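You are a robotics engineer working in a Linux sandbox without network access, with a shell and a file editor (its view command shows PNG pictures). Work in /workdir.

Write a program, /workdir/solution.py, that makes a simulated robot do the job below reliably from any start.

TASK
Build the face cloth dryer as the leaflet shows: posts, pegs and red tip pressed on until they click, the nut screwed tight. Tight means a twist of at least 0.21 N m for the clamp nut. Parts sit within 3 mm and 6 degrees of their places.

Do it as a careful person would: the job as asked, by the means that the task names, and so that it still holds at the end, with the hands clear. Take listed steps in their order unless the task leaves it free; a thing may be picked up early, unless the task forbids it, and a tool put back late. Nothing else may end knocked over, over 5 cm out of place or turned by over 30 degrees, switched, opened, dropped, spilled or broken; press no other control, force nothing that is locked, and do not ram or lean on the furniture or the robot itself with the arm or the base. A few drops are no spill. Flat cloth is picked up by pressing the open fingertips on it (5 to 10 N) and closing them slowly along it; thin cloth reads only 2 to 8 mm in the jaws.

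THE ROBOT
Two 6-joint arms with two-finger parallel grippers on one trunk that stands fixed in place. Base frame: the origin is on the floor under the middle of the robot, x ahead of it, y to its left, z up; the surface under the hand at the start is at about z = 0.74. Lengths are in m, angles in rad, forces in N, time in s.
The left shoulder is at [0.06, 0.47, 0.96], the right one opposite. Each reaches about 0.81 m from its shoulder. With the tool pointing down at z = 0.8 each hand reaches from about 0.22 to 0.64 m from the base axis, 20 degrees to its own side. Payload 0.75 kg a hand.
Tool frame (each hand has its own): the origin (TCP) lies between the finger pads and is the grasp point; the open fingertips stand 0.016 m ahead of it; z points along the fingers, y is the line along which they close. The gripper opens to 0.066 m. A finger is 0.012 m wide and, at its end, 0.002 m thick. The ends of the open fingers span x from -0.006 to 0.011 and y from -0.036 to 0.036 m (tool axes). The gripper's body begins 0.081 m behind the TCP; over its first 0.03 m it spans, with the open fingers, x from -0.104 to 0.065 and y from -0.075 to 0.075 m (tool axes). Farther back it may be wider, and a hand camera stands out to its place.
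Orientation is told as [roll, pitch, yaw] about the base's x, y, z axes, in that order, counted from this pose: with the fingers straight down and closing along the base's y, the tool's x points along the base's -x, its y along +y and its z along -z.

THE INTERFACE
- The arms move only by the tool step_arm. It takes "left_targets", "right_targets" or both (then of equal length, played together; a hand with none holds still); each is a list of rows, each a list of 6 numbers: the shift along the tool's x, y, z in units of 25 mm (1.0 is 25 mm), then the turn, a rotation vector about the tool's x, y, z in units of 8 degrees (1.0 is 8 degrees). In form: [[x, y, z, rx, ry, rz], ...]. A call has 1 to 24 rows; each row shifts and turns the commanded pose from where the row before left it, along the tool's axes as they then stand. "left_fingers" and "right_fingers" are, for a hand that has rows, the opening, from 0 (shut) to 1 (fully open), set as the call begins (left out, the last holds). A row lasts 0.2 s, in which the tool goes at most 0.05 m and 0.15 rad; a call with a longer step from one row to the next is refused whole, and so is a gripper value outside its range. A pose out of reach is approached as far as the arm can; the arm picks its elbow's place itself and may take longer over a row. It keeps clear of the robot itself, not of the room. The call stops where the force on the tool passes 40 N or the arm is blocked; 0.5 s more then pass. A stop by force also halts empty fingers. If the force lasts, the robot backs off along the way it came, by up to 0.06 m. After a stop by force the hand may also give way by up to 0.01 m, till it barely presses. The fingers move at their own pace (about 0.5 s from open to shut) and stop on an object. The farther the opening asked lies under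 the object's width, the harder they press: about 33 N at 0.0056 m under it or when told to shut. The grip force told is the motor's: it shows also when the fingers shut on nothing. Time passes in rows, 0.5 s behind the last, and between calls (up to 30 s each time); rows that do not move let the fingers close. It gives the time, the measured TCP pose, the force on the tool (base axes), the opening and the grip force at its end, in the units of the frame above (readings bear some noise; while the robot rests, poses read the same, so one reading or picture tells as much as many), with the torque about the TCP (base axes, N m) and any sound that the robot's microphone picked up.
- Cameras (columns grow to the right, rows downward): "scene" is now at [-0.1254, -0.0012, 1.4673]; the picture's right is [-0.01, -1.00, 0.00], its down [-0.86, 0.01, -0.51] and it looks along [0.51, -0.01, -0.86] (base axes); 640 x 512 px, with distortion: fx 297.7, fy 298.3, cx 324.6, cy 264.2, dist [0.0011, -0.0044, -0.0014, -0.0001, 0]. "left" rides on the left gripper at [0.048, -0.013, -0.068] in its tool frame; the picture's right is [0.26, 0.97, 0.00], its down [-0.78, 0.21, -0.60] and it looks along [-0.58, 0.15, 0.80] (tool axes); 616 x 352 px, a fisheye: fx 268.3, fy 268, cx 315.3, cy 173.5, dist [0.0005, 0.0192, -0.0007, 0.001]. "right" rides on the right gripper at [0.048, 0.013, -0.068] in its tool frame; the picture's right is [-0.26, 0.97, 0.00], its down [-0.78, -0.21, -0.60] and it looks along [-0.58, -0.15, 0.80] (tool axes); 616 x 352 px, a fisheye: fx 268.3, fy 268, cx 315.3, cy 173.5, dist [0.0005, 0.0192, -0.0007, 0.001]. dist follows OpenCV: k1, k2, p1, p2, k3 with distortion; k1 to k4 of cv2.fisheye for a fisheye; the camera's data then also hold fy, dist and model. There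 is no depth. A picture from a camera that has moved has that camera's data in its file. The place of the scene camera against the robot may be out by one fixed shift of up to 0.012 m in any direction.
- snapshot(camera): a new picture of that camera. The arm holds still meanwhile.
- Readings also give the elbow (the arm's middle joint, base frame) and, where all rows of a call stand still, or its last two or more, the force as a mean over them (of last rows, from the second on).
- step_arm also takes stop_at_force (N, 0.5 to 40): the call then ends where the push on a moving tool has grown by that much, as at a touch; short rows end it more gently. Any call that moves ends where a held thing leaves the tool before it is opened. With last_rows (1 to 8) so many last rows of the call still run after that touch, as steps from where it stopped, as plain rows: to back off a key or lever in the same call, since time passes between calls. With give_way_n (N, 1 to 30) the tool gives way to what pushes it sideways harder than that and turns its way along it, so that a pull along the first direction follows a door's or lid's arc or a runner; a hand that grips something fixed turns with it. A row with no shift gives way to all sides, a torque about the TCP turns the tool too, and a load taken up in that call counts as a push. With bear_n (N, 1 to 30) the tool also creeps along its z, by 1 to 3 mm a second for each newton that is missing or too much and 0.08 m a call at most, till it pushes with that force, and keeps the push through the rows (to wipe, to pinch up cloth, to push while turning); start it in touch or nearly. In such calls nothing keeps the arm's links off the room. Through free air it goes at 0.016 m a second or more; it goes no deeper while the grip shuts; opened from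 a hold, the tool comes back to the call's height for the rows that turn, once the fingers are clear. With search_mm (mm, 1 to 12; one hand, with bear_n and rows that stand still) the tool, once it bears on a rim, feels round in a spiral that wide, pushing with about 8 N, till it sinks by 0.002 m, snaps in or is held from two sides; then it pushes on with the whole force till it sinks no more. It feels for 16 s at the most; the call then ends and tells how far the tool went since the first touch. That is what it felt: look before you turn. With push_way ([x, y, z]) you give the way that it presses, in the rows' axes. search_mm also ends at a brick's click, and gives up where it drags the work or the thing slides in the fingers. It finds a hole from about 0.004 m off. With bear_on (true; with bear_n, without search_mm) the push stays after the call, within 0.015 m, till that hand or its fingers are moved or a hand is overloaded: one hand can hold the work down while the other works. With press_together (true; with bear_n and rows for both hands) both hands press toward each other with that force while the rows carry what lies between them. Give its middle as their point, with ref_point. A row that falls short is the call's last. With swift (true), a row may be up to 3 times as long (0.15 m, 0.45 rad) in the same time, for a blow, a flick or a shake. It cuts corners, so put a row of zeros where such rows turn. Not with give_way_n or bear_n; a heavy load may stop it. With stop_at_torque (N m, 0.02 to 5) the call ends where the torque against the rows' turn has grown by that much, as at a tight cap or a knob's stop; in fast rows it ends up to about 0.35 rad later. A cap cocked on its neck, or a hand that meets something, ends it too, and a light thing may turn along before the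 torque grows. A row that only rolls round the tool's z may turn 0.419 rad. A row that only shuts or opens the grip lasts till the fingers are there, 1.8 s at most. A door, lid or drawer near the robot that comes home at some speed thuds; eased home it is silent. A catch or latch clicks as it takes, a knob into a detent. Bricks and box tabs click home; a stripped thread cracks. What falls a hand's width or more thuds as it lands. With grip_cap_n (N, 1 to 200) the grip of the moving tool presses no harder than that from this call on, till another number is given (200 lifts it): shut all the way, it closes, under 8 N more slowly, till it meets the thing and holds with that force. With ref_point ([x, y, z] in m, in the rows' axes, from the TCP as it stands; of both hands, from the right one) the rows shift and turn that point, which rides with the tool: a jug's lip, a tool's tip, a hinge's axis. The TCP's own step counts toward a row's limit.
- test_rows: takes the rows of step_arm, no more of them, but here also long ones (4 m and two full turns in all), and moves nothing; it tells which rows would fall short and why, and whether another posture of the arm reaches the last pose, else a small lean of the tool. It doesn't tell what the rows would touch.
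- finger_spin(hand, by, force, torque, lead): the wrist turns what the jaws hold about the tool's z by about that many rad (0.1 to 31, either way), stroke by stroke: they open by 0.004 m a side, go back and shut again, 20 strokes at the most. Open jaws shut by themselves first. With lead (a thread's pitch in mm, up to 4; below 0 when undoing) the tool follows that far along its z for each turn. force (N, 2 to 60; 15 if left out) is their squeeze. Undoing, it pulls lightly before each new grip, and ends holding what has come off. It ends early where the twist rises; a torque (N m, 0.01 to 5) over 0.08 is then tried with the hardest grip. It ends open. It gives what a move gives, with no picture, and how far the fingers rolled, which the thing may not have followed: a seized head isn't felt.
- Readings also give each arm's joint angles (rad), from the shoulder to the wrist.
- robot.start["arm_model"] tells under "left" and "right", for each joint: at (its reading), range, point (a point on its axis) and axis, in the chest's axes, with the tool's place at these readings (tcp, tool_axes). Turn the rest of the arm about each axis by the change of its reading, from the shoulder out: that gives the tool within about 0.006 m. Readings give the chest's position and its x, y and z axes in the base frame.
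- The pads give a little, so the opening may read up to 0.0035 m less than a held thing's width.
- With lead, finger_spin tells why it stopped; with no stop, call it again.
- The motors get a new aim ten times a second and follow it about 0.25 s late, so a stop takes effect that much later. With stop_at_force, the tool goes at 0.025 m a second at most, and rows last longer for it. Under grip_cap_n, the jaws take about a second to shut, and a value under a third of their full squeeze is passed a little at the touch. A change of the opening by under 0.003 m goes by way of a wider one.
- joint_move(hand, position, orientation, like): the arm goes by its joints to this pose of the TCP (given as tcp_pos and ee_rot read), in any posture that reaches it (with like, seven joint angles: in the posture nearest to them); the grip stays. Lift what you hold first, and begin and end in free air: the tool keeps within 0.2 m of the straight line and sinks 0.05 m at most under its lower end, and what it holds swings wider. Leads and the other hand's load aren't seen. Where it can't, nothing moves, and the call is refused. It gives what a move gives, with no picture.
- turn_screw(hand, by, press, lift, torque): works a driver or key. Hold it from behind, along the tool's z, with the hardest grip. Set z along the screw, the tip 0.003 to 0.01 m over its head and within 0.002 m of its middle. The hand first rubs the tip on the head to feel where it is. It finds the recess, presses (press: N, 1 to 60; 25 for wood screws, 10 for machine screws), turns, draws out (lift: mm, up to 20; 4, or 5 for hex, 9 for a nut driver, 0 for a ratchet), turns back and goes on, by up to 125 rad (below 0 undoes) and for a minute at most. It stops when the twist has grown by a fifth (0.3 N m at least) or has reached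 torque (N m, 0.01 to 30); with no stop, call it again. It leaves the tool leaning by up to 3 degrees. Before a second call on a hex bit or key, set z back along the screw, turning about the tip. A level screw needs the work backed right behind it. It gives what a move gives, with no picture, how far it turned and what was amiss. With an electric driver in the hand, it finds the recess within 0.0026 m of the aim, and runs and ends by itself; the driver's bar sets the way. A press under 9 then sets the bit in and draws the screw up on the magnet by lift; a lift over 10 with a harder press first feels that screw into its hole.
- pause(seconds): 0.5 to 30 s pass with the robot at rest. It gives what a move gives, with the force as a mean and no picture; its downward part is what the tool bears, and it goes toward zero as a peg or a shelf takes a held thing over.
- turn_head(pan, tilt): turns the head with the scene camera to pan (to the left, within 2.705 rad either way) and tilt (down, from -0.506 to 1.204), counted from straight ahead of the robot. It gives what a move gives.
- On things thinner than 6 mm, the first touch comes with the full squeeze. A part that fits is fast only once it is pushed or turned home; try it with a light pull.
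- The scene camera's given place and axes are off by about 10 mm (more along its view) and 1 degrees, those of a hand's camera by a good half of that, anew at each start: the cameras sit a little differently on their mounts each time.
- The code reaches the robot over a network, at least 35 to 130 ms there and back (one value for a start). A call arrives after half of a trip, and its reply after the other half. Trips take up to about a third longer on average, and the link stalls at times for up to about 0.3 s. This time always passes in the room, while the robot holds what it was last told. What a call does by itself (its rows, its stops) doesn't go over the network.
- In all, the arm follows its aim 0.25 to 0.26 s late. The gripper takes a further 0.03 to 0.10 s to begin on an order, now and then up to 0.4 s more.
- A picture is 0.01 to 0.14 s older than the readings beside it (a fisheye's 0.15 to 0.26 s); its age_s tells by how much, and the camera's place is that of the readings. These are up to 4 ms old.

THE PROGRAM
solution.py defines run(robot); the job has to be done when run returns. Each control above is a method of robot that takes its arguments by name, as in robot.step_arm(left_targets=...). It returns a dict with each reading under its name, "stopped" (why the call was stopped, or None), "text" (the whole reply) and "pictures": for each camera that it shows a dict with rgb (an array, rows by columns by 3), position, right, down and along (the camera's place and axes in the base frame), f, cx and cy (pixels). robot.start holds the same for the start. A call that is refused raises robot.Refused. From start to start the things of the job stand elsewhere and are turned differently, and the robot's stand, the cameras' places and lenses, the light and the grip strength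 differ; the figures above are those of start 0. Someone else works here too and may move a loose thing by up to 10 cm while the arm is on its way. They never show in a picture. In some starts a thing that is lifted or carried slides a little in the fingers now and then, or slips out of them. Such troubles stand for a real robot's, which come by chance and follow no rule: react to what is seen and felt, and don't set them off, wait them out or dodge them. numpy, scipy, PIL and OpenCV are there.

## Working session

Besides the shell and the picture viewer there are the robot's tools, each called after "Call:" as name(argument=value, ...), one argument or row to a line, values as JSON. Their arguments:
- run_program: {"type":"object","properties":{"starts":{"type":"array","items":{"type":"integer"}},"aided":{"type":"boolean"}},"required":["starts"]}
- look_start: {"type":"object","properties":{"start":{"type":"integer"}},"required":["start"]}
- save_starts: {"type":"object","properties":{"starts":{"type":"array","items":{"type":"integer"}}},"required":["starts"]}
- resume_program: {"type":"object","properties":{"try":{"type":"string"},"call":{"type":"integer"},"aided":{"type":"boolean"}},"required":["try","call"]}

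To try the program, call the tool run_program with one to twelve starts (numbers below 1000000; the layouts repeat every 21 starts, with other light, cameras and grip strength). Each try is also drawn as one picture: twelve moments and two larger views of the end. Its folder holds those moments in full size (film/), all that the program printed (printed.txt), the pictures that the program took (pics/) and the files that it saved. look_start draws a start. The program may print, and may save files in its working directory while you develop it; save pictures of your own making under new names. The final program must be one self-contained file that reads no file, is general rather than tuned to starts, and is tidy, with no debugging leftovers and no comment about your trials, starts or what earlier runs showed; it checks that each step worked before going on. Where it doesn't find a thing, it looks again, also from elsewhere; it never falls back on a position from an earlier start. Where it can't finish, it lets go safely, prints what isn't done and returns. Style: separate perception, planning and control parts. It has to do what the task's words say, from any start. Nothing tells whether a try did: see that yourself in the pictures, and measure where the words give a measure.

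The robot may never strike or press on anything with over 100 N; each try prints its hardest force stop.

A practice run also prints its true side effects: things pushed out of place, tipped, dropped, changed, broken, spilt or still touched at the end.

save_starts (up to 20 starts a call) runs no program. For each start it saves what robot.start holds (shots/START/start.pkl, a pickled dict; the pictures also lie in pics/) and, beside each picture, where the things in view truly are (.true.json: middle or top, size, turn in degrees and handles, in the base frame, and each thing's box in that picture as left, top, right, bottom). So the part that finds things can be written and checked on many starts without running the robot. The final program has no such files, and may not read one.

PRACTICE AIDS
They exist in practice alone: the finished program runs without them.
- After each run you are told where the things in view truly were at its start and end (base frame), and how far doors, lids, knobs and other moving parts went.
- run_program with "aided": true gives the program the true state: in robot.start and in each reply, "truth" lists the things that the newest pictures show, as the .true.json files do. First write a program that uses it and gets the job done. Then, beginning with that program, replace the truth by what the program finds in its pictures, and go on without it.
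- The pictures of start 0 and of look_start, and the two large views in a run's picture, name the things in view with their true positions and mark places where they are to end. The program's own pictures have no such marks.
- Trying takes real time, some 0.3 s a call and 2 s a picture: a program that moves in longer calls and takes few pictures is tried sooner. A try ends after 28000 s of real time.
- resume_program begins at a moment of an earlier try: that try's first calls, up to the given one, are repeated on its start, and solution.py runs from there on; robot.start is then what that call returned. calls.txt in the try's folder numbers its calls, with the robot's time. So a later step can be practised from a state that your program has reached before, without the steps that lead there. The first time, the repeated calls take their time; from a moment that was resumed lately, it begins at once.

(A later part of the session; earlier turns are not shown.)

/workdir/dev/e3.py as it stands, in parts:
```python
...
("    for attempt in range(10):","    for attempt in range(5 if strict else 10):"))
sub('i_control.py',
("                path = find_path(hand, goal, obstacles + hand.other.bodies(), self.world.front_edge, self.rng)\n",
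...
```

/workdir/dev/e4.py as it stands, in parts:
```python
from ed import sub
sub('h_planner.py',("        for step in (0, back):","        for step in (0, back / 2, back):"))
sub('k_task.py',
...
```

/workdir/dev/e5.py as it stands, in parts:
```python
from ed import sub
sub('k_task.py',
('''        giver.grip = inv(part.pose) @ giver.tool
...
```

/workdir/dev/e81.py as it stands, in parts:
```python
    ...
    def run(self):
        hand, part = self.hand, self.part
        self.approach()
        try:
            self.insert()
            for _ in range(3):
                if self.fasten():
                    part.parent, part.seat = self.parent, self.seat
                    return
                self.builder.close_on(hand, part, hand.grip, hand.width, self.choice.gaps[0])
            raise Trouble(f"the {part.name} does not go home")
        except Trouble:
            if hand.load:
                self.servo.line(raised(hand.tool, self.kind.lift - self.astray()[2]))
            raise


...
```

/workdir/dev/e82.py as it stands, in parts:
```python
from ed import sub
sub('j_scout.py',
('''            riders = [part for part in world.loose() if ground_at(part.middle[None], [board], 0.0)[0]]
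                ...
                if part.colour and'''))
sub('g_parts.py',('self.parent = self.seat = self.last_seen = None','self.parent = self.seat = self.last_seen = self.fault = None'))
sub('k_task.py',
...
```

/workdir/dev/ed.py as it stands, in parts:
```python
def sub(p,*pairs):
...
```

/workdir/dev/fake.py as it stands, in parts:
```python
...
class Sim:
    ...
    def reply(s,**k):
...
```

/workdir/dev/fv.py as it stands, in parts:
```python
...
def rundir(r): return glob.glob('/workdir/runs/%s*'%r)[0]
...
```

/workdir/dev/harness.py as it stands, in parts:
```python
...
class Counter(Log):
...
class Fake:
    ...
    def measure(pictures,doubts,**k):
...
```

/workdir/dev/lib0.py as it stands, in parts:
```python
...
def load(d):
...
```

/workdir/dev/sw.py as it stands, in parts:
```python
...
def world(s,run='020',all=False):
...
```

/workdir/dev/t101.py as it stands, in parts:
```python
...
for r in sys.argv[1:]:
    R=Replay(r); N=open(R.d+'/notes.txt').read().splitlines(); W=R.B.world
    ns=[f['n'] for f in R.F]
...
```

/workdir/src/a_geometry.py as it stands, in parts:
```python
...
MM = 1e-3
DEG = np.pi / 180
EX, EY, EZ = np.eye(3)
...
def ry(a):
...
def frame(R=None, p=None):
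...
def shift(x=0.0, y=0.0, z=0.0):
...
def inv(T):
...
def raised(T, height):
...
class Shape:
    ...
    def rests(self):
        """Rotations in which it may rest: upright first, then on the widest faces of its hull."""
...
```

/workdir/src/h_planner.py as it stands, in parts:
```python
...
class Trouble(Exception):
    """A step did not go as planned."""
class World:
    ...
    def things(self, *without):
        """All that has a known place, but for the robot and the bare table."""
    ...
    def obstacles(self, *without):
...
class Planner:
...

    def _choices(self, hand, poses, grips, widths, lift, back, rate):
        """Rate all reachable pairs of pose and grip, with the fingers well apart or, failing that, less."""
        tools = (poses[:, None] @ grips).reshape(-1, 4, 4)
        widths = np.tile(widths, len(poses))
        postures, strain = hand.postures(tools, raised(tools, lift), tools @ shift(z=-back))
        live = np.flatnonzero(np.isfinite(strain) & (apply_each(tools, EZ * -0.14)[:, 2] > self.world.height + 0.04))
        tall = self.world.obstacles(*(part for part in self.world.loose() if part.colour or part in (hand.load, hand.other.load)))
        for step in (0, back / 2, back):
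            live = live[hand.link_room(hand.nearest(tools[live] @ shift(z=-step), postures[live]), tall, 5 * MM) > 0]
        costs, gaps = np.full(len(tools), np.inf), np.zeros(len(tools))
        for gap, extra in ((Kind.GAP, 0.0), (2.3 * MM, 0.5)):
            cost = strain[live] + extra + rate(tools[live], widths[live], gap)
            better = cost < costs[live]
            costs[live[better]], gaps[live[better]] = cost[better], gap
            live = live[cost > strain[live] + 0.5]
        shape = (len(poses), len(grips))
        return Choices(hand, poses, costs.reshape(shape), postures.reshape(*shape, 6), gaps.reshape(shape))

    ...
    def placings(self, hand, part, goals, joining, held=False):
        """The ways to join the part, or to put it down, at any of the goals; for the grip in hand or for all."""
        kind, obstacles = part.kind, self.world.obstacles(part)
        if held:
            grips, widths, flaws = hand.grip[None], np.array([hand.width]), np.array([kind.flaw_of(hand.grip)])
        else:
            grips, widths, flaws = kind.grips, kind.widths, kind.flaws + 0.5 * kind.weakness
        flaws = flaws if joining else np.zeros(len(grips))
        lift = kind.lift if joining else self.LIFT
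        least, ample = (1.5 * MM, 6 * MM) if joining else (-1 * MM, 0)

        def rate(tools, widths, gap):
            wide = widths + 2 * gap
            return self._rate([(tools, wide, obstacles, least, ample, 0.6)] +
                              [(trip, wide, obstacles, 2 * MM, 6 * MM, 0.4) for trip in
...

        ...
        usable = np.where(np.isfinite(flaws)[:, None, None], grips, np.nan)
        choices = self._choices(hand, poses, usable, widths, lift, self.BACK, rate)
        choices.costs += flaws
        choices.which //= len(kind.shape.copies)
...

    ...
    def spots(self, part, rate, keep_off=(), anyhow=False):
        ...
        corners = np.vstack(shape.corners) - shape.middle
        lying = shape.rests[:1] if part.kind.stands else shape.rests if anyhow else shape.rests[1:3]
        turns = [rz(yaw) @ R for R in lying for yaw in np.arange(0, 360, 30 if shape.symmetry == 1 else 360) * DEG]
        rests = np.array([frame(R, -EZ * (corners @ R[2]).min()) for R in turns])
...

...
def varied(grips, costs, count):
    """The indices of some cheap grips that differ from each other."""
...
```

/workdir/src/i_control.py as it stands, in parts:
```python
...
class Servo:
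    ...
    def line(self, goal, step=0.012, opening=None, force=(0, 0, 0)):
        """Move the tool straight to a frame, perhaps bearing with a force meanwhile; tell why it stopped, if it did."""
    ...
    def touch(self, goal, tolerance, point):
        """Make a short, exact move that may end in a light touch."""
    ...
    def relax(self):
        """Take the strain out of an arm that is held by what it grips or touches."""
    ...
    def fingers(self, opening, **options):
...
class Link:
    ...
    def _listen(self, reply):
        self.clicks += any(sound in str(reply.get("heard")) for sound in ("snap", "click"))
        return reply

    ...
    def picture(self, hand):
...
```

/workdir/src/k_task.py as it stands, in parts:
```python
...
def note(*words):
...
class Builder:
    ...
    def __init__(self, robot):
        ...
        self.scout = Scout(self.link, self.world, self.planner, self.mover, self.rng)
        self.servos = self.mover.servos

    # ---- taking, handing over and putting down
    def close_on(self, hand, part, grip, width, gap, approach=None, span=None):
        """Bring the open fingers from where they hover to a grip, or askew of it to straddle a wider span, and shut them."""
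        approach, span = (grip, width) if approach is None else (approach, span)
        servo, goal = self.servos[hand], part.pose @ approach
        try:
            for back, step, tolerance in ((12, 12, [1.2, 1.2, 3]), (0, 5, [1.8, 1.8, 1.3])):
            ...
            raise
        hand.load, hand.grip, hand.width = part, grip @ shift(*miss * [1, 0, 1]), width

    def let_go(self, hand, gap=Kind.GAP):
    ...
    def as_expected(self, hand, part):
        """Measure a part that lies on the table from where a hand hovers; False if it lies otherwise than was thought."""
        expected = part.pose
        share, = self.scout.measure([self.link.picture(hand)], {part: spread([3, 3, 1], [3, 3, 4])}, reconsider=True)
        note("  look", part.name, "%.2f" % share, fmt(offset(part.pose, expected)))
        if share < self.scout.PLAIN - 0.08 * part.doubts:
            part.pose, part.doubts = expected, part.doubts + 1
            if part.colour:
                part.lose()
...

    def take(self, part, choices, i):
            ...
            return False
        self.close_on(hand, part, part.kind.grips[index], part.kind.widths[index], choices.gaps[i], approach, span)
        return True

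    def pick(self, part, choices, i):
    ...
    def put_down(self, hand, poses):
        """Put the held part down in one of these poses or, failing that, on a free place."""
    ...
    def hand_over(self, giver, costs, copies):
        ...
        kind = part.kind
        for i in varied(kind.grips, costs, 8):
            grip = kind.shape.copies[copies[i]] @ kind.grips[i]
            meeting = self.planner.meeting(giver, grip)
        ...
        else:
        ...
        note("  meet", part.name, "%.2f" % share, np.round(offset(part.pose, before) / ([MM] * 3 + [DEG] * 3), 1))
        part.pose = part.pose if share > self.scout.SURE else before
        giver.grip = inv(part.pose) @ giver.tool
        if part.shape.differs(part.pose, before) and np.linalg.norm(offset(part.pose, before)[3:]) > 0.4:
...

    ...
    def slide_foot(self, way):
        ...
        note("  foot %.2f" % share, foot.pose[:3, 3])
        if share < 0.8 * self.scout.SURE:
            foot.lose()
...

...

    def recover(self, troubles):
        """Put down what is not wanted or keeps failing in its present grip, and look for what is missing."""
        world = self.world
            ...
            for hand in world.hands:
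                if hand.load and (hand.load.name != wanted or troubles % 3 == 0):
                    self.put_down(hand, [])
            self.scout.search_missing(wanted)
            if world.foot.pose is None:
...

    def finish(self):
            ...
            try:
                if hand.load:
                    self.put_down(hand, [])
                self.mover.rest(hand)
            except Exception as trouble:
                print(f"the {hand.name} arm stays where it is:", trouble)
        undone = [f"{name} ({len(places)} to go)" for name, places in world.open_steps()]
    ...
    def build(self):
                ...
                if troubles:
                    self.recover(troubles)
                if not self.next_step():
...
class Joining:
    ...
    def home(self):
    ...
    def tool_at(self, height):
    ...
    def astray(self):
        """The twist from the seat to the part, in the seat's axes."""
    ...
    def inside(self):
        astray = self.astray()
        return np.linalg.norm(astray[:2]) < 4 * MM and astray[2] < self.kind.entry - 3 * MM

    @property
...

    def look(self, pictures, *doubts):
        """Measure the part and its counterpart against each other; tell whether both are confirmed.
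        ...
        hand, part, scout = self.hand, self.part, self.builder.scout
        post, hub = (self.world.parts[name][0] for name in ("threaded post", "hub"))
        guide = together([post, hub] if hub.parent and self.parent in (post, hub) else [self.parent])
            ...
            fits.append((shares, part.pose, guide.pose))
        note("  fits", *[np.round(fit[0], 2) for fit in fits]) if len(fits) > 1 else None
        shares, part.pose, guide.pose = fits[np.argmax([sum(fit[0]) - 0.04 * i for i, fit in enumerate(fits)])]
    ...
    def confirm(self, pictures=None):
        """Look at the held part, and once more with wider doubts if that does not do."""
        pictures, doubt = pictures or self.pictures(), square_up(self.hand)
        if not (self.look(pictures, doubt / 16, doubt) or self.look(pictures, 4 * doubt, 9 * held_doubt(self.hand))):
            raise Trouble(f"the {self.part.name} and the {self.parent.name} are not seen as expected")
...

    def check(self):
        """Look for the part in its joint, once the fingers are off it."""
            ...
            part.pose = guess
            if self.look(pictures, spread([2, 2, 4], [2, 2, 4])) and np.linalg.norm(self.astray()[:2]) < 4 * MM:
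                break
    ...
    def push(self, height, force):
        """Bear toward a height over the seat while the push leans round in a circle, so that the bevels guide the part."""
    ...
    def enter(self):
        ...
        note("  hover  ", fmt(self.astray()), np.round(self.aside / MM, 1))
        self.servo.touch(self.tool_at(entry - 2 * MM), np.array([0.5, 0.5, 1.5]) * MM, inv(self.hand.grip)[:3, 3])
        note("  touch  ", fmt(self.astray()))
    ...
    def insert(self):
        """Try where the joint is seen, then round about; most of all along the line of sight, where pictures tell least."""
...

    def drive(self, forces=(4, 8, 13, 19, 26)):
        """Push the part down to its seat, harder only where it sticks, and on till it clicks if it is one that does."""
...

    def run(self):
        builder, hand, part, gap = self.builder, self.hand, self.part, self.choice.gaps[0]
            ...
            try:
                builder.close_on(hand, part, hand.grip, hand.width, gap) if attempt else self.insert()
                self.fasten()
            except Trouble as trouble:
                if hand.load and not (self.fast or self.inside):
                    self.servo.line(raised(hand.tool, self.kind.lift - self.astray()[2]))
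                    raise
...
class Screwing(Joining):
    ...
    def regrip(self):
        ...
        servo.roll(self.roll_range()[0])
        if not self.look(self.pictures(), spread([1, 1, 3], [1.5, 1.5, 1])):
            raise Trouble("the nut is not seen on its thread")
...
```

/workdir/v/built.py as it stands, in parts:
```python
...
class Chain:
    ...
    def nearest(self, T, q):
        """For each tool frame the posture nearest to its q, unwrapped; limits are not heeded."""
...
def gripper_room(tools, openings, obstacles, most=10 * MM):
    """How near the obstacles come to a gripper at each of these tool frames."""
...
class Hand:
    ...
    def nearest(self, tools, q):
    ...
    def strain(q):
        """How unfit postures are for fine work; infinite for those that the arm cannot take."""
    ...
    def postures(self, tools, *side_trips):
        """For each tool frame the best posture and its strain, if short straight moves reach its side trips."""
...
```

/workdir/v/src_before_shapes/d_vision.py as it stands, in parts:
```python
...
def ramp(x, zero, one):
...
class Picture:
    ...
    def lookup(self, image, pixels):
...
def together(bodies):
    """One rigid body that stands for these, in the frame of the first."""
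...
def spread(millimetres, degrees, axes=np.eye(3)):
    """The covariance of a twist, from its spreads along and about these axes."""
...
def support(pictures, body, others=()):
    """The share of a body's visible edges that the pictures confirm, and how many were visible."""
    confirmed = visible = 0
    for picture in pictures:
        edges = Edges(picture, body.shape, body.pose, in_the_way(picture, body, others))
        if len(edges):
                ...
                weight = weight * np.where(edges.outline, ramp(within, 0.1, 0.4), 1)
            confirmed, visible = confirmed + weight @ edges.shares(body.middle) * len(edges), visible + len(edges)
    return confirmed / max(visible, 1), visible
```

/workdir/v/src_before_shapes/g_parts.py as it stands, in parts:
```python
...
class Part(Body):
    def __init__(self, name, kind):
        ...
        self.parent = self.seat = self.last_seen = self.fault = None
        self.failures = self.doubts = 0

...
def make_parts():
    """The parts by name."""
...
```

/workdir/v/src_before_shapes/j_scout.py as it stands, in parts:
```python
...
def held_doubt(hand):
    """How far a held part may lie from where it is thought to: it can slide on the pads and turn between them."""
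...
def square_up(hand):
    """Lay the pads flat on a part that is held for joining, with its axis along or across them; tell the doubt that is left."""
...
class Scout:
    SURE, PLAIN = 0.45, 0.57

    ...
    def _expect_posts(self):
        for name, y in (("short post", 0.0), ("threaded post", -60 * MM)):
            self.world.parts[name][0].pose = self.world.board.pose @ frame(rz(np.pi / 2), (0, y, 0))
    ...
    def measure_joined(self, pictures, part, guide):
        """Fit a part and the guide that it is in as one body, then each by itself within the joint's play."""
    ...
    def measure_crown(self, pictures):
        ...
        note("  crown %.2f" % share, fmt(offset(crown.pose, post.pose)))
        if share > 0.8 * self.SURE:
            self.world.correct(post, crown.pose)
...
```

```bash
cd /workdir/dev; python fv.py 029_start12 1055 1058 1062 1065 1069 1123 z=420 c=3 w=220 at=[47,0,5]; sed -n 215,300p ../src/e_search.py; grep -n "lookalikes" -A14 ../src/a_geometry.py | head -60
```

```text
        R = rotations(rng.normal(size=(count, 3)) * rng.choice([0, 0.1, 0.3], (count, 1))) @ R
        p = seeds[rng.integers(len(seeds), size=count)] - (R @ inner[rng.integers(len(inner), size=count), :, None])[..., 0]
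        scores = score(R, p)
        for keep, size in ((500, 5), (350, 4), (250, 3), (180, 2), (120, 1.5), (90, 1), (70, 0.7)):
            keep //= 4 if upright else 1
            best = np.argsort(-scores)[:keep]
            steps = rng.normal(size=(keep, 24, 6)) * size * MM * (rng.random((keep, 24, 6)) < 0.5)
            steps[:, 0] = 0
            turns = (steps[..., 3:] * shape.turn_scale).reshape(-1, 3)
            R, p = R[best].repeat(24, 0) @ rotations(turns), p[best].repeat(24, 0) + steps[..., :3].reshape(-1, 3)
            scores = score(R, p)
            winners = scores.reshape(keep, 24).argmax(1) + 24 * np.arange(keep)
            R, p, scores = R[winners], p[winners], scores[winners]
        guesses = []
        for i in np.argsort(-scores):
            pose = frame(R[i], p[i]) @ shift(*-shape.middle)
            if scores[i] > max(0.3, scores.max() - 0.15) and all(shape.differs(pose, other) for other in guesses):
                guesses.append(pose)
        return guesses[:3]

    def _confirmed(self, body, guesses):
        """The best of the guesses once fitted to the edges, and the share of these that the pictures confirm."""
        trials = [body.moved(pose) for pose in guesses]
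        pictures = best_pictures(self.pictures, trials[0], 4)
        judge, jitters = Judge(pictures, trials[0], self.known), [picture.jitter for picture in pictures]
        for trial in trials:
            Fit(pictures, {trial: spread(4, 5 if body.kind.stands else 8)}, self.known, steady=True).run((5, 3), (2.5, 2, 1.5, 1.2))
            judge.reconsider(trial)
        trials.append(body.moved(guesses[0]))
        Fit(pictures, {trials[-1]: spread(3, 5)}, self.known, steady=True).lock_on(self.rng).run((), (1.2,))
        best = trials[judge.merits(trials).argmax()]
        Fit(pictures, {best: spread(1, 2)}, self.known, jitter=3).run((), (2, 1.5, 1.2))
        share, count = support(pictures, best, self.known)
        for picture, jitter in zip(pictures, jitters):
            picture.jitter = jitter
        return share * min(1, count / 40), best.pose

    def find(self, bodies, low, high, upright=False):
        """Give poses to as many of these like bodies as show between two corners."""
        waiting, weak, colour = list(bodies), [], bodies[0].colour
        self._free = {picture: picture.clear & ~covered(picture, picture.other_hands) for picture in self.pictures}
        self._mask(self.known, colour)
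        patches = self._patches(colour, low, high)
        while patches and waiting:
            patch, body = patches.pop(0), waiting[0]
            guesses = self._guesses(body, patch, upright) if len(patch) * (4 * MM) ** 2 > 0.25 * body.shape.least_shadow else []
            share, pose = self._confirmed(body, guesses) if guesses else (0, None)
            if share < self.CERTAIN:
                weak.append((share, pose))
                continue
            self._take(waiting, pose)
            rest = patch[body.shape.distance(apply(inv(pose), np.c_[patch[:, :2], np.full(len(patch), body.middle[2])])) > 6 * MM]
            if len(rest) > 4:
                patches.insert(0, rest)
        for share, pose in sorted(weak, key=lambda trial: -trial[0]):
            if waiting and share > self.LIKELY:
                self._take(waiting, pose)

    def _mask(self, bodies, colour):
        """Leave out the pixels that known bodies explain, or in which they may hide the colour."""
        for picture, free in self._free.items():
            free &= ~covered(picture, [body for body in bodies if body.colour in (colour, "white", None) or colour not in TINTS])
            free &= ~covered(picture, bodies, 1) | (picture.colour(colour) > 0.5)

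    def _take(self, waiting, pose):
        body = waiting.pop(0)
        body.pose = pose
        self.known.append(body)
        self._mask([body], body.colour)


def best_pictures(pictures, body, count):
    """The pictures that show most of the body, and largest."""
    points = apply(body.pose, body.shape.probes[0] + body.shape.middle)
    worth = [p.lookup(p.clear, p.project(points)).mean() ** 2 / np.linalg.norm(p.pose[:3, 3] - body.middle)
             for p in pictures]
    return [pictures[i] for i in np.argsort(worth)[::-1][:count] if worth[i] > 0]
299:    def lookalikes(self):
300-        """Changes of pose, none at first, that leave most of its outline where it is."""
301-        if self.spine is not None:
302-            return [self.spine @ frame(rz(k * np.pi / 4) @ rx(flip)) @ inv(self.spine) for flip in (0, np.pi) for k in range(8)]
303-        return [frame(rz(k * np.pi / 9)) for k in range(3 if self.symmetry == 6 else 1)]
304-
305-    def differs(self, A, B):
306-        """Whether two poses put the shape in clearly different places."""
307-        if np.linalg.norm(apply(A, self.middle) - apply(B, self.middle)) > 5 * MM:
308-            return True
309-        turn = np.linalg.norm(offset(A, B)[3:]) if self.symmetry else angle_between(A[:3, 2], B[:3, 2])
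310-        return turn > (0.15 if self.symmetry == 6 else 0.4)
311-
312-    def hides(self, points, eye, margin=-0.25 * MM):
313-        """Which points the solids, grown by the margin, hide from the eye."""
```

View /workdir/v/a.png

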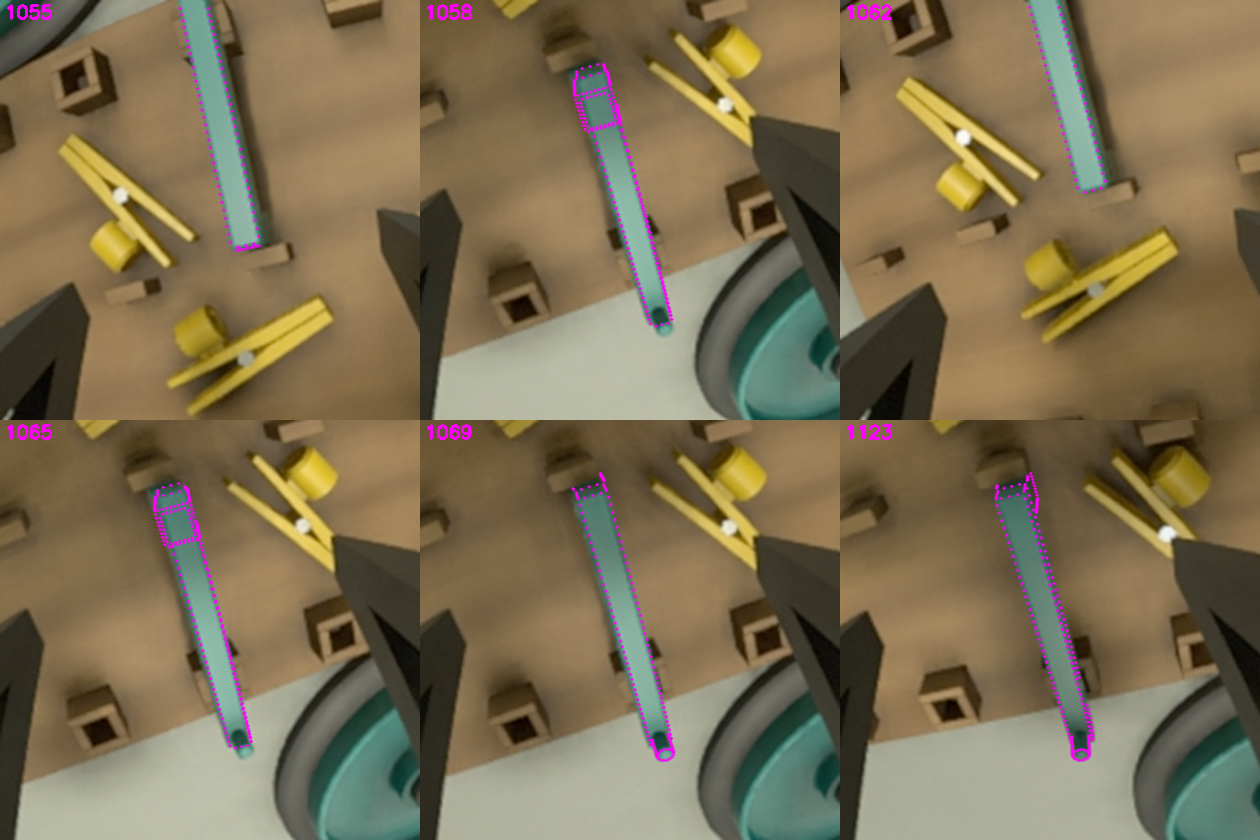

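```bash
cd /workdir/dev; cp -r ../src ../src_029; python - <<'E'
from ed import sub
sub('k_task.py',
("""        self.servos = self.mover.servos
""","""        self.servos, self.glances = self.mover.servos, []
"""),
("""        servo, goal = self.servos[hand], part.pose @ approach
        try:""","""        servo, goal, self.glances = self.servos[hand], part.pose @ approach, []
        try:"""),
("""        hand.load, hand.grip, hand.width = part, grip @ shift(*miss * [1, 0, 1]), width
""","""        hand.load, hand.grip, hand.width = part, grip @ shift(*miss * [1, 0, 1]), width
"""),
(("        expected = part.pose\n","        note(\"  look\""),
"""        expected, picture = part.pose, self.link.picture(hand)
        earlier = [glance for seen, glance in self.glances if seen is part][-2:]
        self.scout.measure([picture] + earlier, {part: spread([3, 3, 1], [3, 3, 4])}, reconsider=True)
        share = support([picture], part, self.world.things(part))[0]
        self.glances.append((part, picture))
        note("  look\""""),
("""            part.pose, part.doubts = expected, part.doubts + 1
""","""            part.pose, part.doubts, self.glances = expected, part.doubts + 1, []
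"""),
("""        self.close_on(hand, part, part.kind.grips[index], part.kind.widths[index], choices.gaps[i], approach, span)
""","""        self.close_on(hand, part, part.kind.grips[index], part.kind.widths[index], choices.gaps[i], approach, span)
        part.setbacks = 0
"""),
("""        part.pose = part.pose if share > self.scout.SURE else before
""","""        if share < self.scout.FAINT:
            part.pose, part.failures = before, part.failures + 1
            raise Trouble(f"the {part.name} is not seen in the {giver.name} hand")
"""),
("""        for i in varied(kind.grips, costs, 8):
""","""        for i in varied(kind.grips, costs + 0.3 * part.failures * self.rng.random(len(costs)), 8):
"""),
("""    def recover(self, troubles):
""","""    def recover(self):
"""),
("""                if hand.load and (hand.load.name != wanted or troubles % 3 == 0):
                    self.put_down(hand, [])
""","""                if hand.load:
                    hand.load.setbacks += 1
                    if hand.load.name != wanted or hand.load.setbacks % 4 == 0:
                        self.put_down(hand, [])
"""),
("self.recover(troubles)","self.recover()"),
("if share < 0.8 * self.scout.SURE:","if share < self.scout.FAINT:"),
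("""        return np.linalg.norm(astray[:2]) < 4 * MM and astray[2] < self.kind.entry - 3 * MM
""","""        return np.linalg.norm(astray[:2]) < 4 * MM and astray[2] < self.kind.entry - 3 * MM and np.linalg.norm(astray[3:5]) < 10 * DEG
"""),
(("    def look(self, pictures, *doubts):","        note(\"  fits\""),
'''    def look(self, pictures, doubts, guesses=None):
        """Measure the part and its counterpart against each other; tell whether both are confirmed.

        Of the fits with each of the doubts from each of the guesses, a later one has to be plainly better to be preferred.
        """
        hand, part, scout = self.hand, self.part, self.builder.scout
        post, hub = (self.world.parts[name][0] for name in ("threaded post", "hub"))
        guide = together([post, hub] if hub.parent and self.parent in (post, hub) else [self.parent])
        before, was, fits = part.pose, guide.pose, []
        if self.inside and not guesses:
            part.pose = shift(*self.home[:3, :2] @ -self.astray()[:2]) @ before
            fits.append((scout.measure_joined(pictures, part, guide), part.pose, guide.pose))
        for doubt, guess in product(doubts, guesses or [before]):
            part.pose, guide.pose = guess, was
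            shares = scout.measure(pictures, {part: doubt, guide: spread([2.5, 2.5, 2], [0.8, 0.8, 3])})
            fits.append((shares, part.pose, guide.pose))
        note("  fits"'''),
(("        pictures, doubt = pictures or self.pictures(), square_up(self.hand)\n","    def check(self):"),
'''        hand, part = self.hand, self.part
        pictures, doubt = pictures or self.pictures(), square_up(hand)
        pads = hand.tool @ shift(*FINGERTIP - EZ * 4 * MM)
        turned = [pads @ frame(ry(angle * DEG)) @ inv(pads) @ part.pose for angle in (20, -20, 40, -40)]
        if not (self.look(pictures, [doubt / 16, doubt]) or self.look(pictures, [4 * doubt, 9 * held_doubt(hand)])
                or self.look(pictures, [doubt], turned)):
            raise Trouble(f"the {part.name} and the {self.parent.name} are not seen as expected")
        if np.linalg.norm(self.astray()[3:]) > 25 * DEG:
            raise Trouble(f"the {part.name} has turned in the fingers")
        tool = self.tool_at(0)
        roomy = gripper_room(tool[None], hand.width, self.world.obstacles(part))[0] > -0.7 * MM
        if not (self.inside or roomy and np.isfinite(hand.strain(hand.nearest(tool, hand.joints)))):
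            raise Trouble(f"the {part.name} cannot be joined as it lies in the fingers")

    def check(self):'''),
("""            if self.look(pictures, spread([2, 2, 4], [2, 2, 4])) and""","""            if self.look(pictures, [spread([2, 2, 4], [2, 2, 4])]) and"""),
("""        if not self.look(self.pictures(), spread([1, 1, 3], [1.5, 1.5, 1])):""","""        if not self.look(self.pictures(), [spread([1, 1, 3], [1.5, 1.5, 1])]):"""),
(("    def drive(self, forces=(4, 8, 13, 19, 26)):","    def run(self):"),
'''    def drive(self, forces):
        """Push the part down to its seat, harder only where it sticks, and on till it clicks if it is one that does."""
        level = 0
        for _ in range(10):
            height = self.astray()[2]
            self.push(max(height - 6 * MM, 0), forces[level])
            if self.fast if self.kind.clicks else level and self.astray()[2] < 2 * MM:
                break
            level += self.astray()[2] > height - 1.5 * MM or self.astray()[2] < 3 * MM
            if level == len(forces) or self.astray()[2] < -3 * MM:
                break
        self.servo.relax()

    def fasten(self):
        """Drive the part home; harder only once it is seen to be in its joint, for it may slide or turn in the fingers."""
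        for forces in ((4,) if self.kind.clicks else (4, 8), (8, 13), (13, 19, 26)):
            if not self.fast:
                self.drive(forces)
            if self.fast:
                return
            self.confirm()
            if not self.inside:
                raise Trouble(f"the {self.part.name} has missed its joint")
            if self.done:
                return

    def run(self):'''),
("""                builder.close_on(hand, part, hand.grip, hand.width, gap) if attempt else self.insert()
""","""                builder.close_on(hand, part, shift(z=MM) @ hand.grip, hand.width, gap) if attempt else self.insert()
"""),
("""                if hand.load and not (self.fast or self.inside):
                    self.servo.line(raised(hand.tool, self.kind.lift - self.astray()[2]))""",
"""                if hand.load and not self.fast and (self.kind.clicks or not self.inside):
                    self.servo.line(raised(hand.tool, self.kind.lift - self.astray()[2]), 5 * MM)"""),
("""        self.servo.touch(self.tool_at(entry - 2 * MM)""","""        self.clicks = self.link.clicks
        self.servo.touch(self.tool_at(entry - 2 * MM)"""),
)
sub('g_parts.py',("self.failures = self.doubts = 0","self.failures = self.doubts = self.setbacks = 0"))
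sub('j_scout.py',("SURE, PLAIN = 0.45, 0.57","FAINT, SURE, PLAIN = 0.35, 0.45, 0.57"),("if share > 0.8 * self.SURE:","if share > self.FAINT:"))
sub('i_control.py',("""        self.clicks += any(sound in str(reply.get("heard")) for sound in ("snap", "click"))
""","""        sounds = str(reply.get("heard"))
        self.clicks += sounds.count("snap") + sounds.count("click") - sounds.count("pop")
"""))
sub('d_vision.py',("""            confirmed, visible = confirmed""","""            shade = picture.lookup(picture.luma_chroma[..., 0], edges.pixels - 2 * edges.normals) / picture.rig.white.mean()
            weight = np.maximum(weight, 0.35 * ramp(shade, 0.16, 0.08))
            confirmed, visible = confirmed"""),
('''confirm, and how many were visible."""''','''confirm, and how many were visible.

    Edges in deep shadow tell little either way.
    """'''))
sub('h_planner.py',
("def _choices(self, hand, poses, grips, widths, lift, back, rate):","def _choices(self, hand, poses, grips, widths, lift, back, rate, exact=False):"),
('''with the fingers well apart or, failing that, less."""
''','''with the fingers well apart or, failing that, less.

        Exact moves need a well bent wrist.
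        """
'''),
("""        live = np.flatnonzero(np.isfinite(strain) & (apply_each""","""        strain = strain + 1.5 * exact * ramp(np.abs(postures[:, 4]), 0.6, 0.25)
        live = np.flatnonzero(np.isfinite(strain) & (apply_each"""),
("self._choices(hand, poses, usable, widths, lift, self.BACK, rate)","self._choices(hand, poses, usable, widths, lift, self.BACK, rate, exact=joining)"),
("""        lying = shape.rests[:1] if part.kind.stands else shape.rests if anyhow else shape.rests[1:3]
""","""        flat = [R for R in shape.rests if np.ptp(corners @ R[2]) < 1.1 * shape.radius]
        lying = shape.rests[:1] if part.kind.stands else flat if anyhow else shape.rests[1:3]
"""),
)
E
grep -n "def rests" -A22 ../src/a_geometry.py; grep -n "extra" lib0.py | head; python - <<'E'
from harness import *
P=make_parts()
for n in ('arm','peg','short post','threaded post'):
    s=P[n][0].shape; c=np.vstack(s.corners); print(n,round(s.radius*1e3),[(round(np.ptp(c@R[2])*1e3)) for R in s.rests])
import glob,collections
C=collections.Counter()
for d in glob.glob('/workdir/runs/02[6-9]*'):
    for l in open(d+'/notes.txt'):
        if 'heard' in l: C[l[l.index('heard'):].strip()[:40]]+=1
print(C)
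E
```

```text
271:    def rests(self):
272-        """Rotations in which it may rest: upright first, then on the widest faces of its hull."""
273-        hull = ConvexHull(np.vstack(self.corners))
274-        a, b, c = hull.points[hull.simplices].transpose(1, 0, 2)
275-        downs = [-EZ]
276-        for i in np.argsort(-np.linalg.norm(np.cross(b - a, c - a), axis=1)):
277-            if len(downs) < 8 and all(angle_between(hull.equations[i, :3], down) > 0.45 for down in downs):
278-                downs.append(hull.equations[i, :3])
279-        return np.array([turn_onto(down, -EZ) for down in downs])
280-
281-    @cached_property
282-    def turn_scale(self):
283-        """For each axis, the turn that moves the far corners by one metre."""
284-        half = (self.high - self.low) / 2
285-        return 1 / np.sqrt((half ** 2).sum() - half ** 2)
286-
287-    @cached_property
288-    def least_shadow(self):
289-        x, y, z = np.sort(self.high - self.low)
290-        return min(x * y, ConvexHull(np.vstack(self.corners)).volume / z * 2)
291-
292-    @cached_property
293-    def copies(self):
34:def extra(r):Traceback (most recent call last):
  File "<stdin>", line 1, in <module>
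  File "/workdir/dev/harness.py", line 4, in <module>
    import core, traceback
  File "/workdir/dev/core.py", line 6, in <module>
    for _f in sorted(glob.glob('/workdir/src/[a-z]_*.py')): exec(compile(open(_f).read(),_f,'exec'))
                                                                 ~~~~~~~^^^^^^^^^^^^^^^^^^^^^^^^^^^
  File "/workdir/src/k_task.py", line 62
    note("  look"        note("  look", part.name, "%.2f" % share, fmt(offset(part.pose, expected)))
         ^^^^^^^^^^^^^^^^^^^^^^^^^^^^^^^^^^^^^^^^^^^^^^^^^^^^^^^^^^^^^^^^^^^^^^^^^^^^^^^^^^^^^^^^^^^
SyntaxError: invalid syntax. Perhaps you forgot a comma?
```

```bash
cd /workdir/dev; cat ed.py; sed -i 's/        note("  look"        note("  look"/        note("  look"/; s/        note("  fits"        note("  fits"/        note("  fits"/; s/    def check(self):    def check(self):/    def check(self):/; s/    def run(self):    def run(self):/    def run(self):/' ../src/k_task.py; python - <<'E'
from harness import *
P=make_parts()
for n in ('arm','peg','short post','threaded post'):
    s=P[n][0].shape; c=np.vstack(s.corners); print(n,round(s.radius*1e3),[(round(np.ptp(c@R[2])*1e3)) for R in s.rests])
import glob,collections
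C=collections.Counter()
for d in glob.glob('/workdir/runs/02[6-9]*'):
    for l in open(d+'/notes.txt'):
        if 'heard' in l: C[l[l.index('heard'):].strip()[:40]]+=1
print(C)
E
diff ../src_029/k_task.py ../src/k_task.py | grep -c .
```

```text
def sub(p,*pairs):
    p='/workdir/src/'+p if '/' not in p else p
    s=open(p).read()
    for a,b in pairs:
        if isinstance(a,tuple): i=s.index(a[0]); a=s[i:s.index(a[1],i)] if a[1] else s[i:]
        assert s.count(a)==1,(p,a[:60],s.count(a)); s=s.replace(a,b)
    open(p,'w').write(s)
arm 56 [37, 10, 10, 27, 105, 26, 26, 108]
peg 36 [64, 15, 15, 30, 41, 55, 64, 38]
short post 67 [133, 19, 19, 19, 19, 19, 19, 133]
threaded post 81 [162, 19, 19, 19, 19, 19, 19, 31]
Counter({"heard: snap']": 79, "heard: thud']": 3, "heard: thud', 'stopped in row 11 (right ": 1, "heard: thud', 'stopped in row 8 (left ha": 1, "heard: thud, thud']": 1, "heard: pop, thud']": 1})
134
```

```bash
cd /workdir/runs; grep -H "slipped\|thud" */notes.txt | sed 's/notes.txt//' | cut -c1-170; cd ../dev; python rs.py 027 | cut -c1-200
```

```text
018_start0/:[376 574s 12c]       step_arm ['heard: thud, thud']
018_start0/:[434 653s 15c]       step_arm ['heard: thud']
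021_start2/:[558 852s 77c]       finger_spin ['heard: thud', 'fingers rolled: 2.443', 'strokes: 2', 'stopped: the grip shut on nothing']
021_start2/:[559 853s 77c]   SPIN 6.3 ['heard: thud\nstops so far: 1\nfingers rolled: 2.443\nstrokes: 2\nstopped: the grip shut on nothing'] time: 852.5
021_start5/:[457 564s 57c] !! trying again: the dish slipped out of the left hand
021_start5/:[488 625s 59c] !! trying again: the dish slipped out of the left hand
021_start6/:[574 823s 66c]       finger_spin ['heard: thud', 'fingers rolled: 3.316', 'strokes: 2', 'stopped: the grip shut on nothing']
021_start6/:[575 824s 66c]   SPIN 6.3 ['heard: thud\nfingers rolled: 3.316\nstrokes: 2\nstopped: the grip shut on nothing'] time: 822.8
021_start8/:[91 206s 39c]       step_arm ['heard: thud']
025_start5/:[119 223s 55c] !! trying again: the dish slipped out of the left hand
025_start5/:[608 948s 110c] !! trying again: the cover slipped out of the left hand
026_start5/:[373 569s 79c]       step_arm ['heard: thud', 'stopped in row 8 (left hand): the held thing left the tool; the commanded pose is now the measured one']
026_start5/:[373 569s 79c] !! trying again: the cover slipped out of the left hand
027_start3/:[139 257s 67c] !! trying again: the dish slipped out of the left hand
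027_start3/:[449 736s 114c]       step_arm ['heard: thud', 'stopped in row 11 (right hand): the held thing left the tool; the commanded pose is now the measured one']
027_start3/:[449 736s 114c] !! trying again: the arm slipped out of the right hand
029_start12/:[351 687s 111c] !! trying again: the dish slipped out of the left hand
029_start12/:[884 1466s 197c]       step_arm ['heard: thud']
029_start13/:[797 1266s 158c] !! the nut slipped out of the left hand
029_start13/:[1044 1669s 208c]       step_arm ['heard: pop, thud']
029_start13/:[1045 1670s 208c]       step_arm ['heard: thud']
029_start14/:[788 1245s 147c] !! the nut slipped out of the left hand
029_start14/:[1083 1890s 386c]       step_arm ['heard: thud, thud']
029_start14/:[1084 1892s 386c]       step_arm ['heard: thud']
== 027_start0 survey:90 foot:352 dish1:46 short1:47 coupler1:46 threaded1:44 hub1:55 arm1:95/h4 arm2:61 arm3:51 arm4:154/h2/m4 arm5:103/h2/m2 
   [745 1227s] !! the right arm cannot reach there
   
   [746 1232s] !! there is no free way for the right arm
   
   [746 1232s] !! there is no free way for the right arm
   
   [746 1232s] !! there is no place for the arm
   
   [746 1232s] !! there is no free way for the right arm
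   
   [746 1232s] !! the right arm stays where it is: there is no place for the arm
   
   [746 1232s] !! not done: arm (1 to go), cover (1 to go), nut (1 to go), red tip (1 to go), peg (6 to go)
  
== 027_start1 survey:84 <76 blocked> foot:105 dish1:49 short1:45 coupler1:45 threaded1:38 hub1:51 arm1:56 arm2:51 
   [409 662s] !! the arm does not go in
   arm3:216/h10/m2 arm4:160/h8/m1 arm5:82/m1 
   [626 982s] !! there is no way to take the arm
   
   [631 997s] !! there is no way to take the arm
   
   [632 997s] !! there is no way to take the arm
   
   [633 997s] !! there is no way to take the arm
   
   [634 997s] !! there is no way to take the arm
   
   [634 997s] !! not done: arm (1 to go), cover (1 to go), nut (1 to go), red tip (1 to go), peg (6 to go)
  
== 027_start3 survey:91 foot:148 
   [139 257s] !! the dish slipped out of the left hand
   dish1:113 short1:43 coupler1:50 threaded1:46 hub1:46 arm1:61 arm2:60 
   [428 701s] !! the hands cannot meet to pass the arm
   <449 thud> 
   [449 736s] !! the arm slipped out of the right hand
   arm3:246/m3 
   [604 1022s] !! the arm and the hub are not seen as expected
   
   [615 1038s] !! the arm and the hub are not seen as expected
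   
   [692 1140s] !! the arm does not go in
   
   [692 1140s] !! there is no place for the arm
   arm4:293/h12/m2 arm5:103/m2 arm6:88/h2/m2 cover1:52 tw0.03 tw0.34 nut1:188 redtip1:52 peg1:71/m1 peg2:52 peg3:54 peg4:92/m2 peg5:177/m1 peg6:91/m2 
   [1374 2225s] !! the dryer is built
  
== 027_start7 survey:85 foot:218 dish1:53 short1:46 coupler1:47 threaded1:38 hub1:66 arm1:53 arm2:55 arm3:50 arm4:91/m2 
   [530 852s] !! the hands cannot meet to pass the arm
   arm5:122/m4 arm6:90/m2 
   [657 1038s] !! there is no free way for the right arm
   cover1:72 tw0.02 tw0.39 nut1:180 redtip1:43 peg1:79/m1 peg2:47 peg3:72/m1 peg4:82/m2 peg5:79/m2 peg6:92/m2 
   [1151 1769s] !! the dryer is built
  
```

```bash
cd /workdir/dev; python - <<'E'
from fv import *
for r,n in (('027_start3',139),('029_start12',351),('025_start5',119),('025_start5',608),('026_start5',373),('027_start3',449),('021_start5',457),('021_start5',488)):
    d=rundir(r); L=load(d); n0=int(open(d+'/n0').read()) if os.path.exists(d+'/n0') else 0
    print(r,n)
    for k in range(n-n0-2,n-n0+1):
        name,a,rep=L[k]; h=a.get('hand') or a.get('camera') or ('left' if 'left_targets' in a else 'right')
        if name!='snapshot' : print('  ',name,h,len(a.get(h+'_targets',[])),rep[h+'_tcp_pos'],rep[h+'_ee_rot'],rep[h+'_opening'],rep[h+'_grasp_force'],(rep['stopped'] or '')[:60])
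E
grep -h "grip dish" ../runs/02[5-9]*/notes.txt | cut -c1-100
```

```text
027_start3 139
   joint_move left 0 [0.5387, 0.3663, 0.7733] [0.058, -0.504, 1.629] 0.0488 0.1 
   step_arm left 1 [0.5388, 0.3663, 0.7734] [0.059, -0.505, 1.627] 0.0384 32.8 
   step_arm left 5 [0.5381, 0.3661, 0.8109] [0.061, -0.501, 1.627] 0.0078 0.1 
029_start12 351
   step_arm left 4 [0.6921, 0.3027, 0.7788] [-0.1, -0.923, -0.763] 0.0488 0.0 
   step_arm left 1 [0.6921, 0.3024, 0.7786] [-0.099, -0.918, -0.766] 0.039 29.0 
   step_arm left 5 [0.6919, 0.3033, 0.815] [-0.101, -0.913, -0.763] 0.0 0.0 
025_start5 119
   joint_move left 0 [0.5645, 0.3425, 0.775] [-0.037, -0.189, -0.106] 0.0499 0.1 
   step_arm left 1 [0.5641, 0.3436, 0.7754] [-0.031, -0.185, -0.098] 0.0389 23.8 
   step_arm left 5 [0.5649, 0.3432, 0.8153] [-0.035, -0.19, -0.098] 0.0 11.2 
025_start5 608
   joint_move left 0 [0.35, 0.0665, 1.0414] [-0.063, -0.213, -0.879] 0.045 0.0 
   step_arm left 1 [0.3503, 0.0666, 1.0417] [-0.061, -0.215, -0.88] 0.0364 22.6 
   step_arm left 6 [0.3516, 0.0657, 1.0982] [-0.059, -0.215, -0.885] 0.0 17.1 
026_start5 373
   step_arm right 24 [0.2986, -0.47, 1.1895] [-0.002, -0.698, -0.003] 0.0657 0.0 
   step_arm right 1 [0.2984, -0.4705, 1.1892] [-0.005, -0.696, -0.003] 0.0657 0.0 
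   step_arm left 8 [0.4464, 0.2325, 1.0179] [0.222, 0.08, -0.525] 0.0 17.1 stopped in row 8 (left hand): the held thing left the tool; 
027_start3 449
   step_arm left 1 [0.4142, 0.0295, 0.9693] [2.351, -1.068, 2.901] 0.0178 0.0 
   step_arm left 5 [0.399, 0.0614, 0.9552] [2.335, -1.061, 2.913] 0.0178 0.0 
   step_arm right 11 [0.4176, -0.1154, 1.1252] [-0.185, -0.236, 1.658] 0.0001 25.7 stopped in row 11 (right hand): the held thing left the tool
[949 1170s 103c]   grip dish left miss [-1.8  0.  -0.9] width 38.9/40.6
[202 351s 65c]   grip dish left miss [-1.2 -0.3 -0.6] width 38.7/40.6
[118 222s 55c]   grip dish left miss [ 0.3 -0.7 -1. ] width 38.9/40.6
[143 273s 58c]   grip dish left miss [-1.2 -0.9 -0.4] width 38.9/40.6
[185 329s 53c]   grip dish left miss [-0.3 -0.2 -0.5] width 38.9/40.6
[124 228s 57c]   grip dish left miss [-0.4 -0.5  0.5] width 38.1/39.5
[186 358s 92c]   grip dish left miss [-0.8 -0.  -0.6] width 37.9/39.5
[125 224s 56c]   grip dish left miss [-0.6 -0.2 -0.7] width 37.8/39.5
[118 248s 52c]   grip dish left miss [-0.8 -0.3 -1.5] width 38.9/39.5
[253 455s 82c]   grip dish left miss [-0.3  0.  -0. ] width 38.9/39.5
[108 212s 86c]   grip dish left miss [ 0.9  0.3 -0.4] width 39.0/39.5
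[138 255s 67c]   grip dish left miss [1.1 1.  0.2] width 38.4/39.5
[171 320s 70c]   grip dish left miss [ 0.8  0.9 -0.5] width 38.5/39.5
[170 317s 72c]   grip dish left miss [-0.2  0.6  0.3] width 38.2/39.5
[228 435s 85c]   grip dish left miss [-0.  -0.3 -1. ] width 38.9/39.5
[248 474s 95c]   grip dish right miss [-0.  -0.3  0.5] width 38.9/39.5
[350 686s 111c]   grip dish left miss [-0.  -0.2  0.9] width 39.0/39.5
[377 736s 113c]   grip dish left miss [-0.4  0.4  0.5] width 39.4/39.5
[151 330s 75c]   grip dish left miss [-1.  -0.8 -1.6] width 38.7/39.5
[161 324s 76c]   grip dish left miss [-1.1  0.6 -0.6] width 38.7/39.5Traceback (most recent call last):
  File "<stdin>", line 3, in <module>
  File "/workdir/dev/lib0.py", line 30, in load
    f=open(d+'/log.pkl','rb'); out=[]
FileNotFoundError: [Errno 2] No such file or directory: '/workdir/runs/021_start5/log.pkl'
```

```bash
cd /workdir; ls; ls runs | tail -20; wc -l src/*.py; cat solution.py
```

```text
dev
pics
runs
shots
solution.py
src
src_029
start0
v
024_start5
024_start6
025_start2
025_start4
025_start5
025_start6
026_start2
026_start4
026_start5
026_start6
027_start0
027_start1
027_start3
027_start7
028_start10
028_start12
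029_start10
029_start12
029_start13
029_start14
   342 src/a_geometry.py
    72 src/b_kinematics.py
   181 src/c_shapes.py
   489 src/d_vision.py
   291 src/e_search.py
   198 src/f_clearance.py
   169 src/g_parts.py
   432 src/h_planner.py
   321 src/i_control.py
   241 src/j_scout.py
   670 src/k_task.py
  3406 total
import sys; sys.path.insert(0,'/workdir/dev')
from harness import *
def run(robot):
    Builder.PATIENCE=5
    stages(robot, limit=2900)
```

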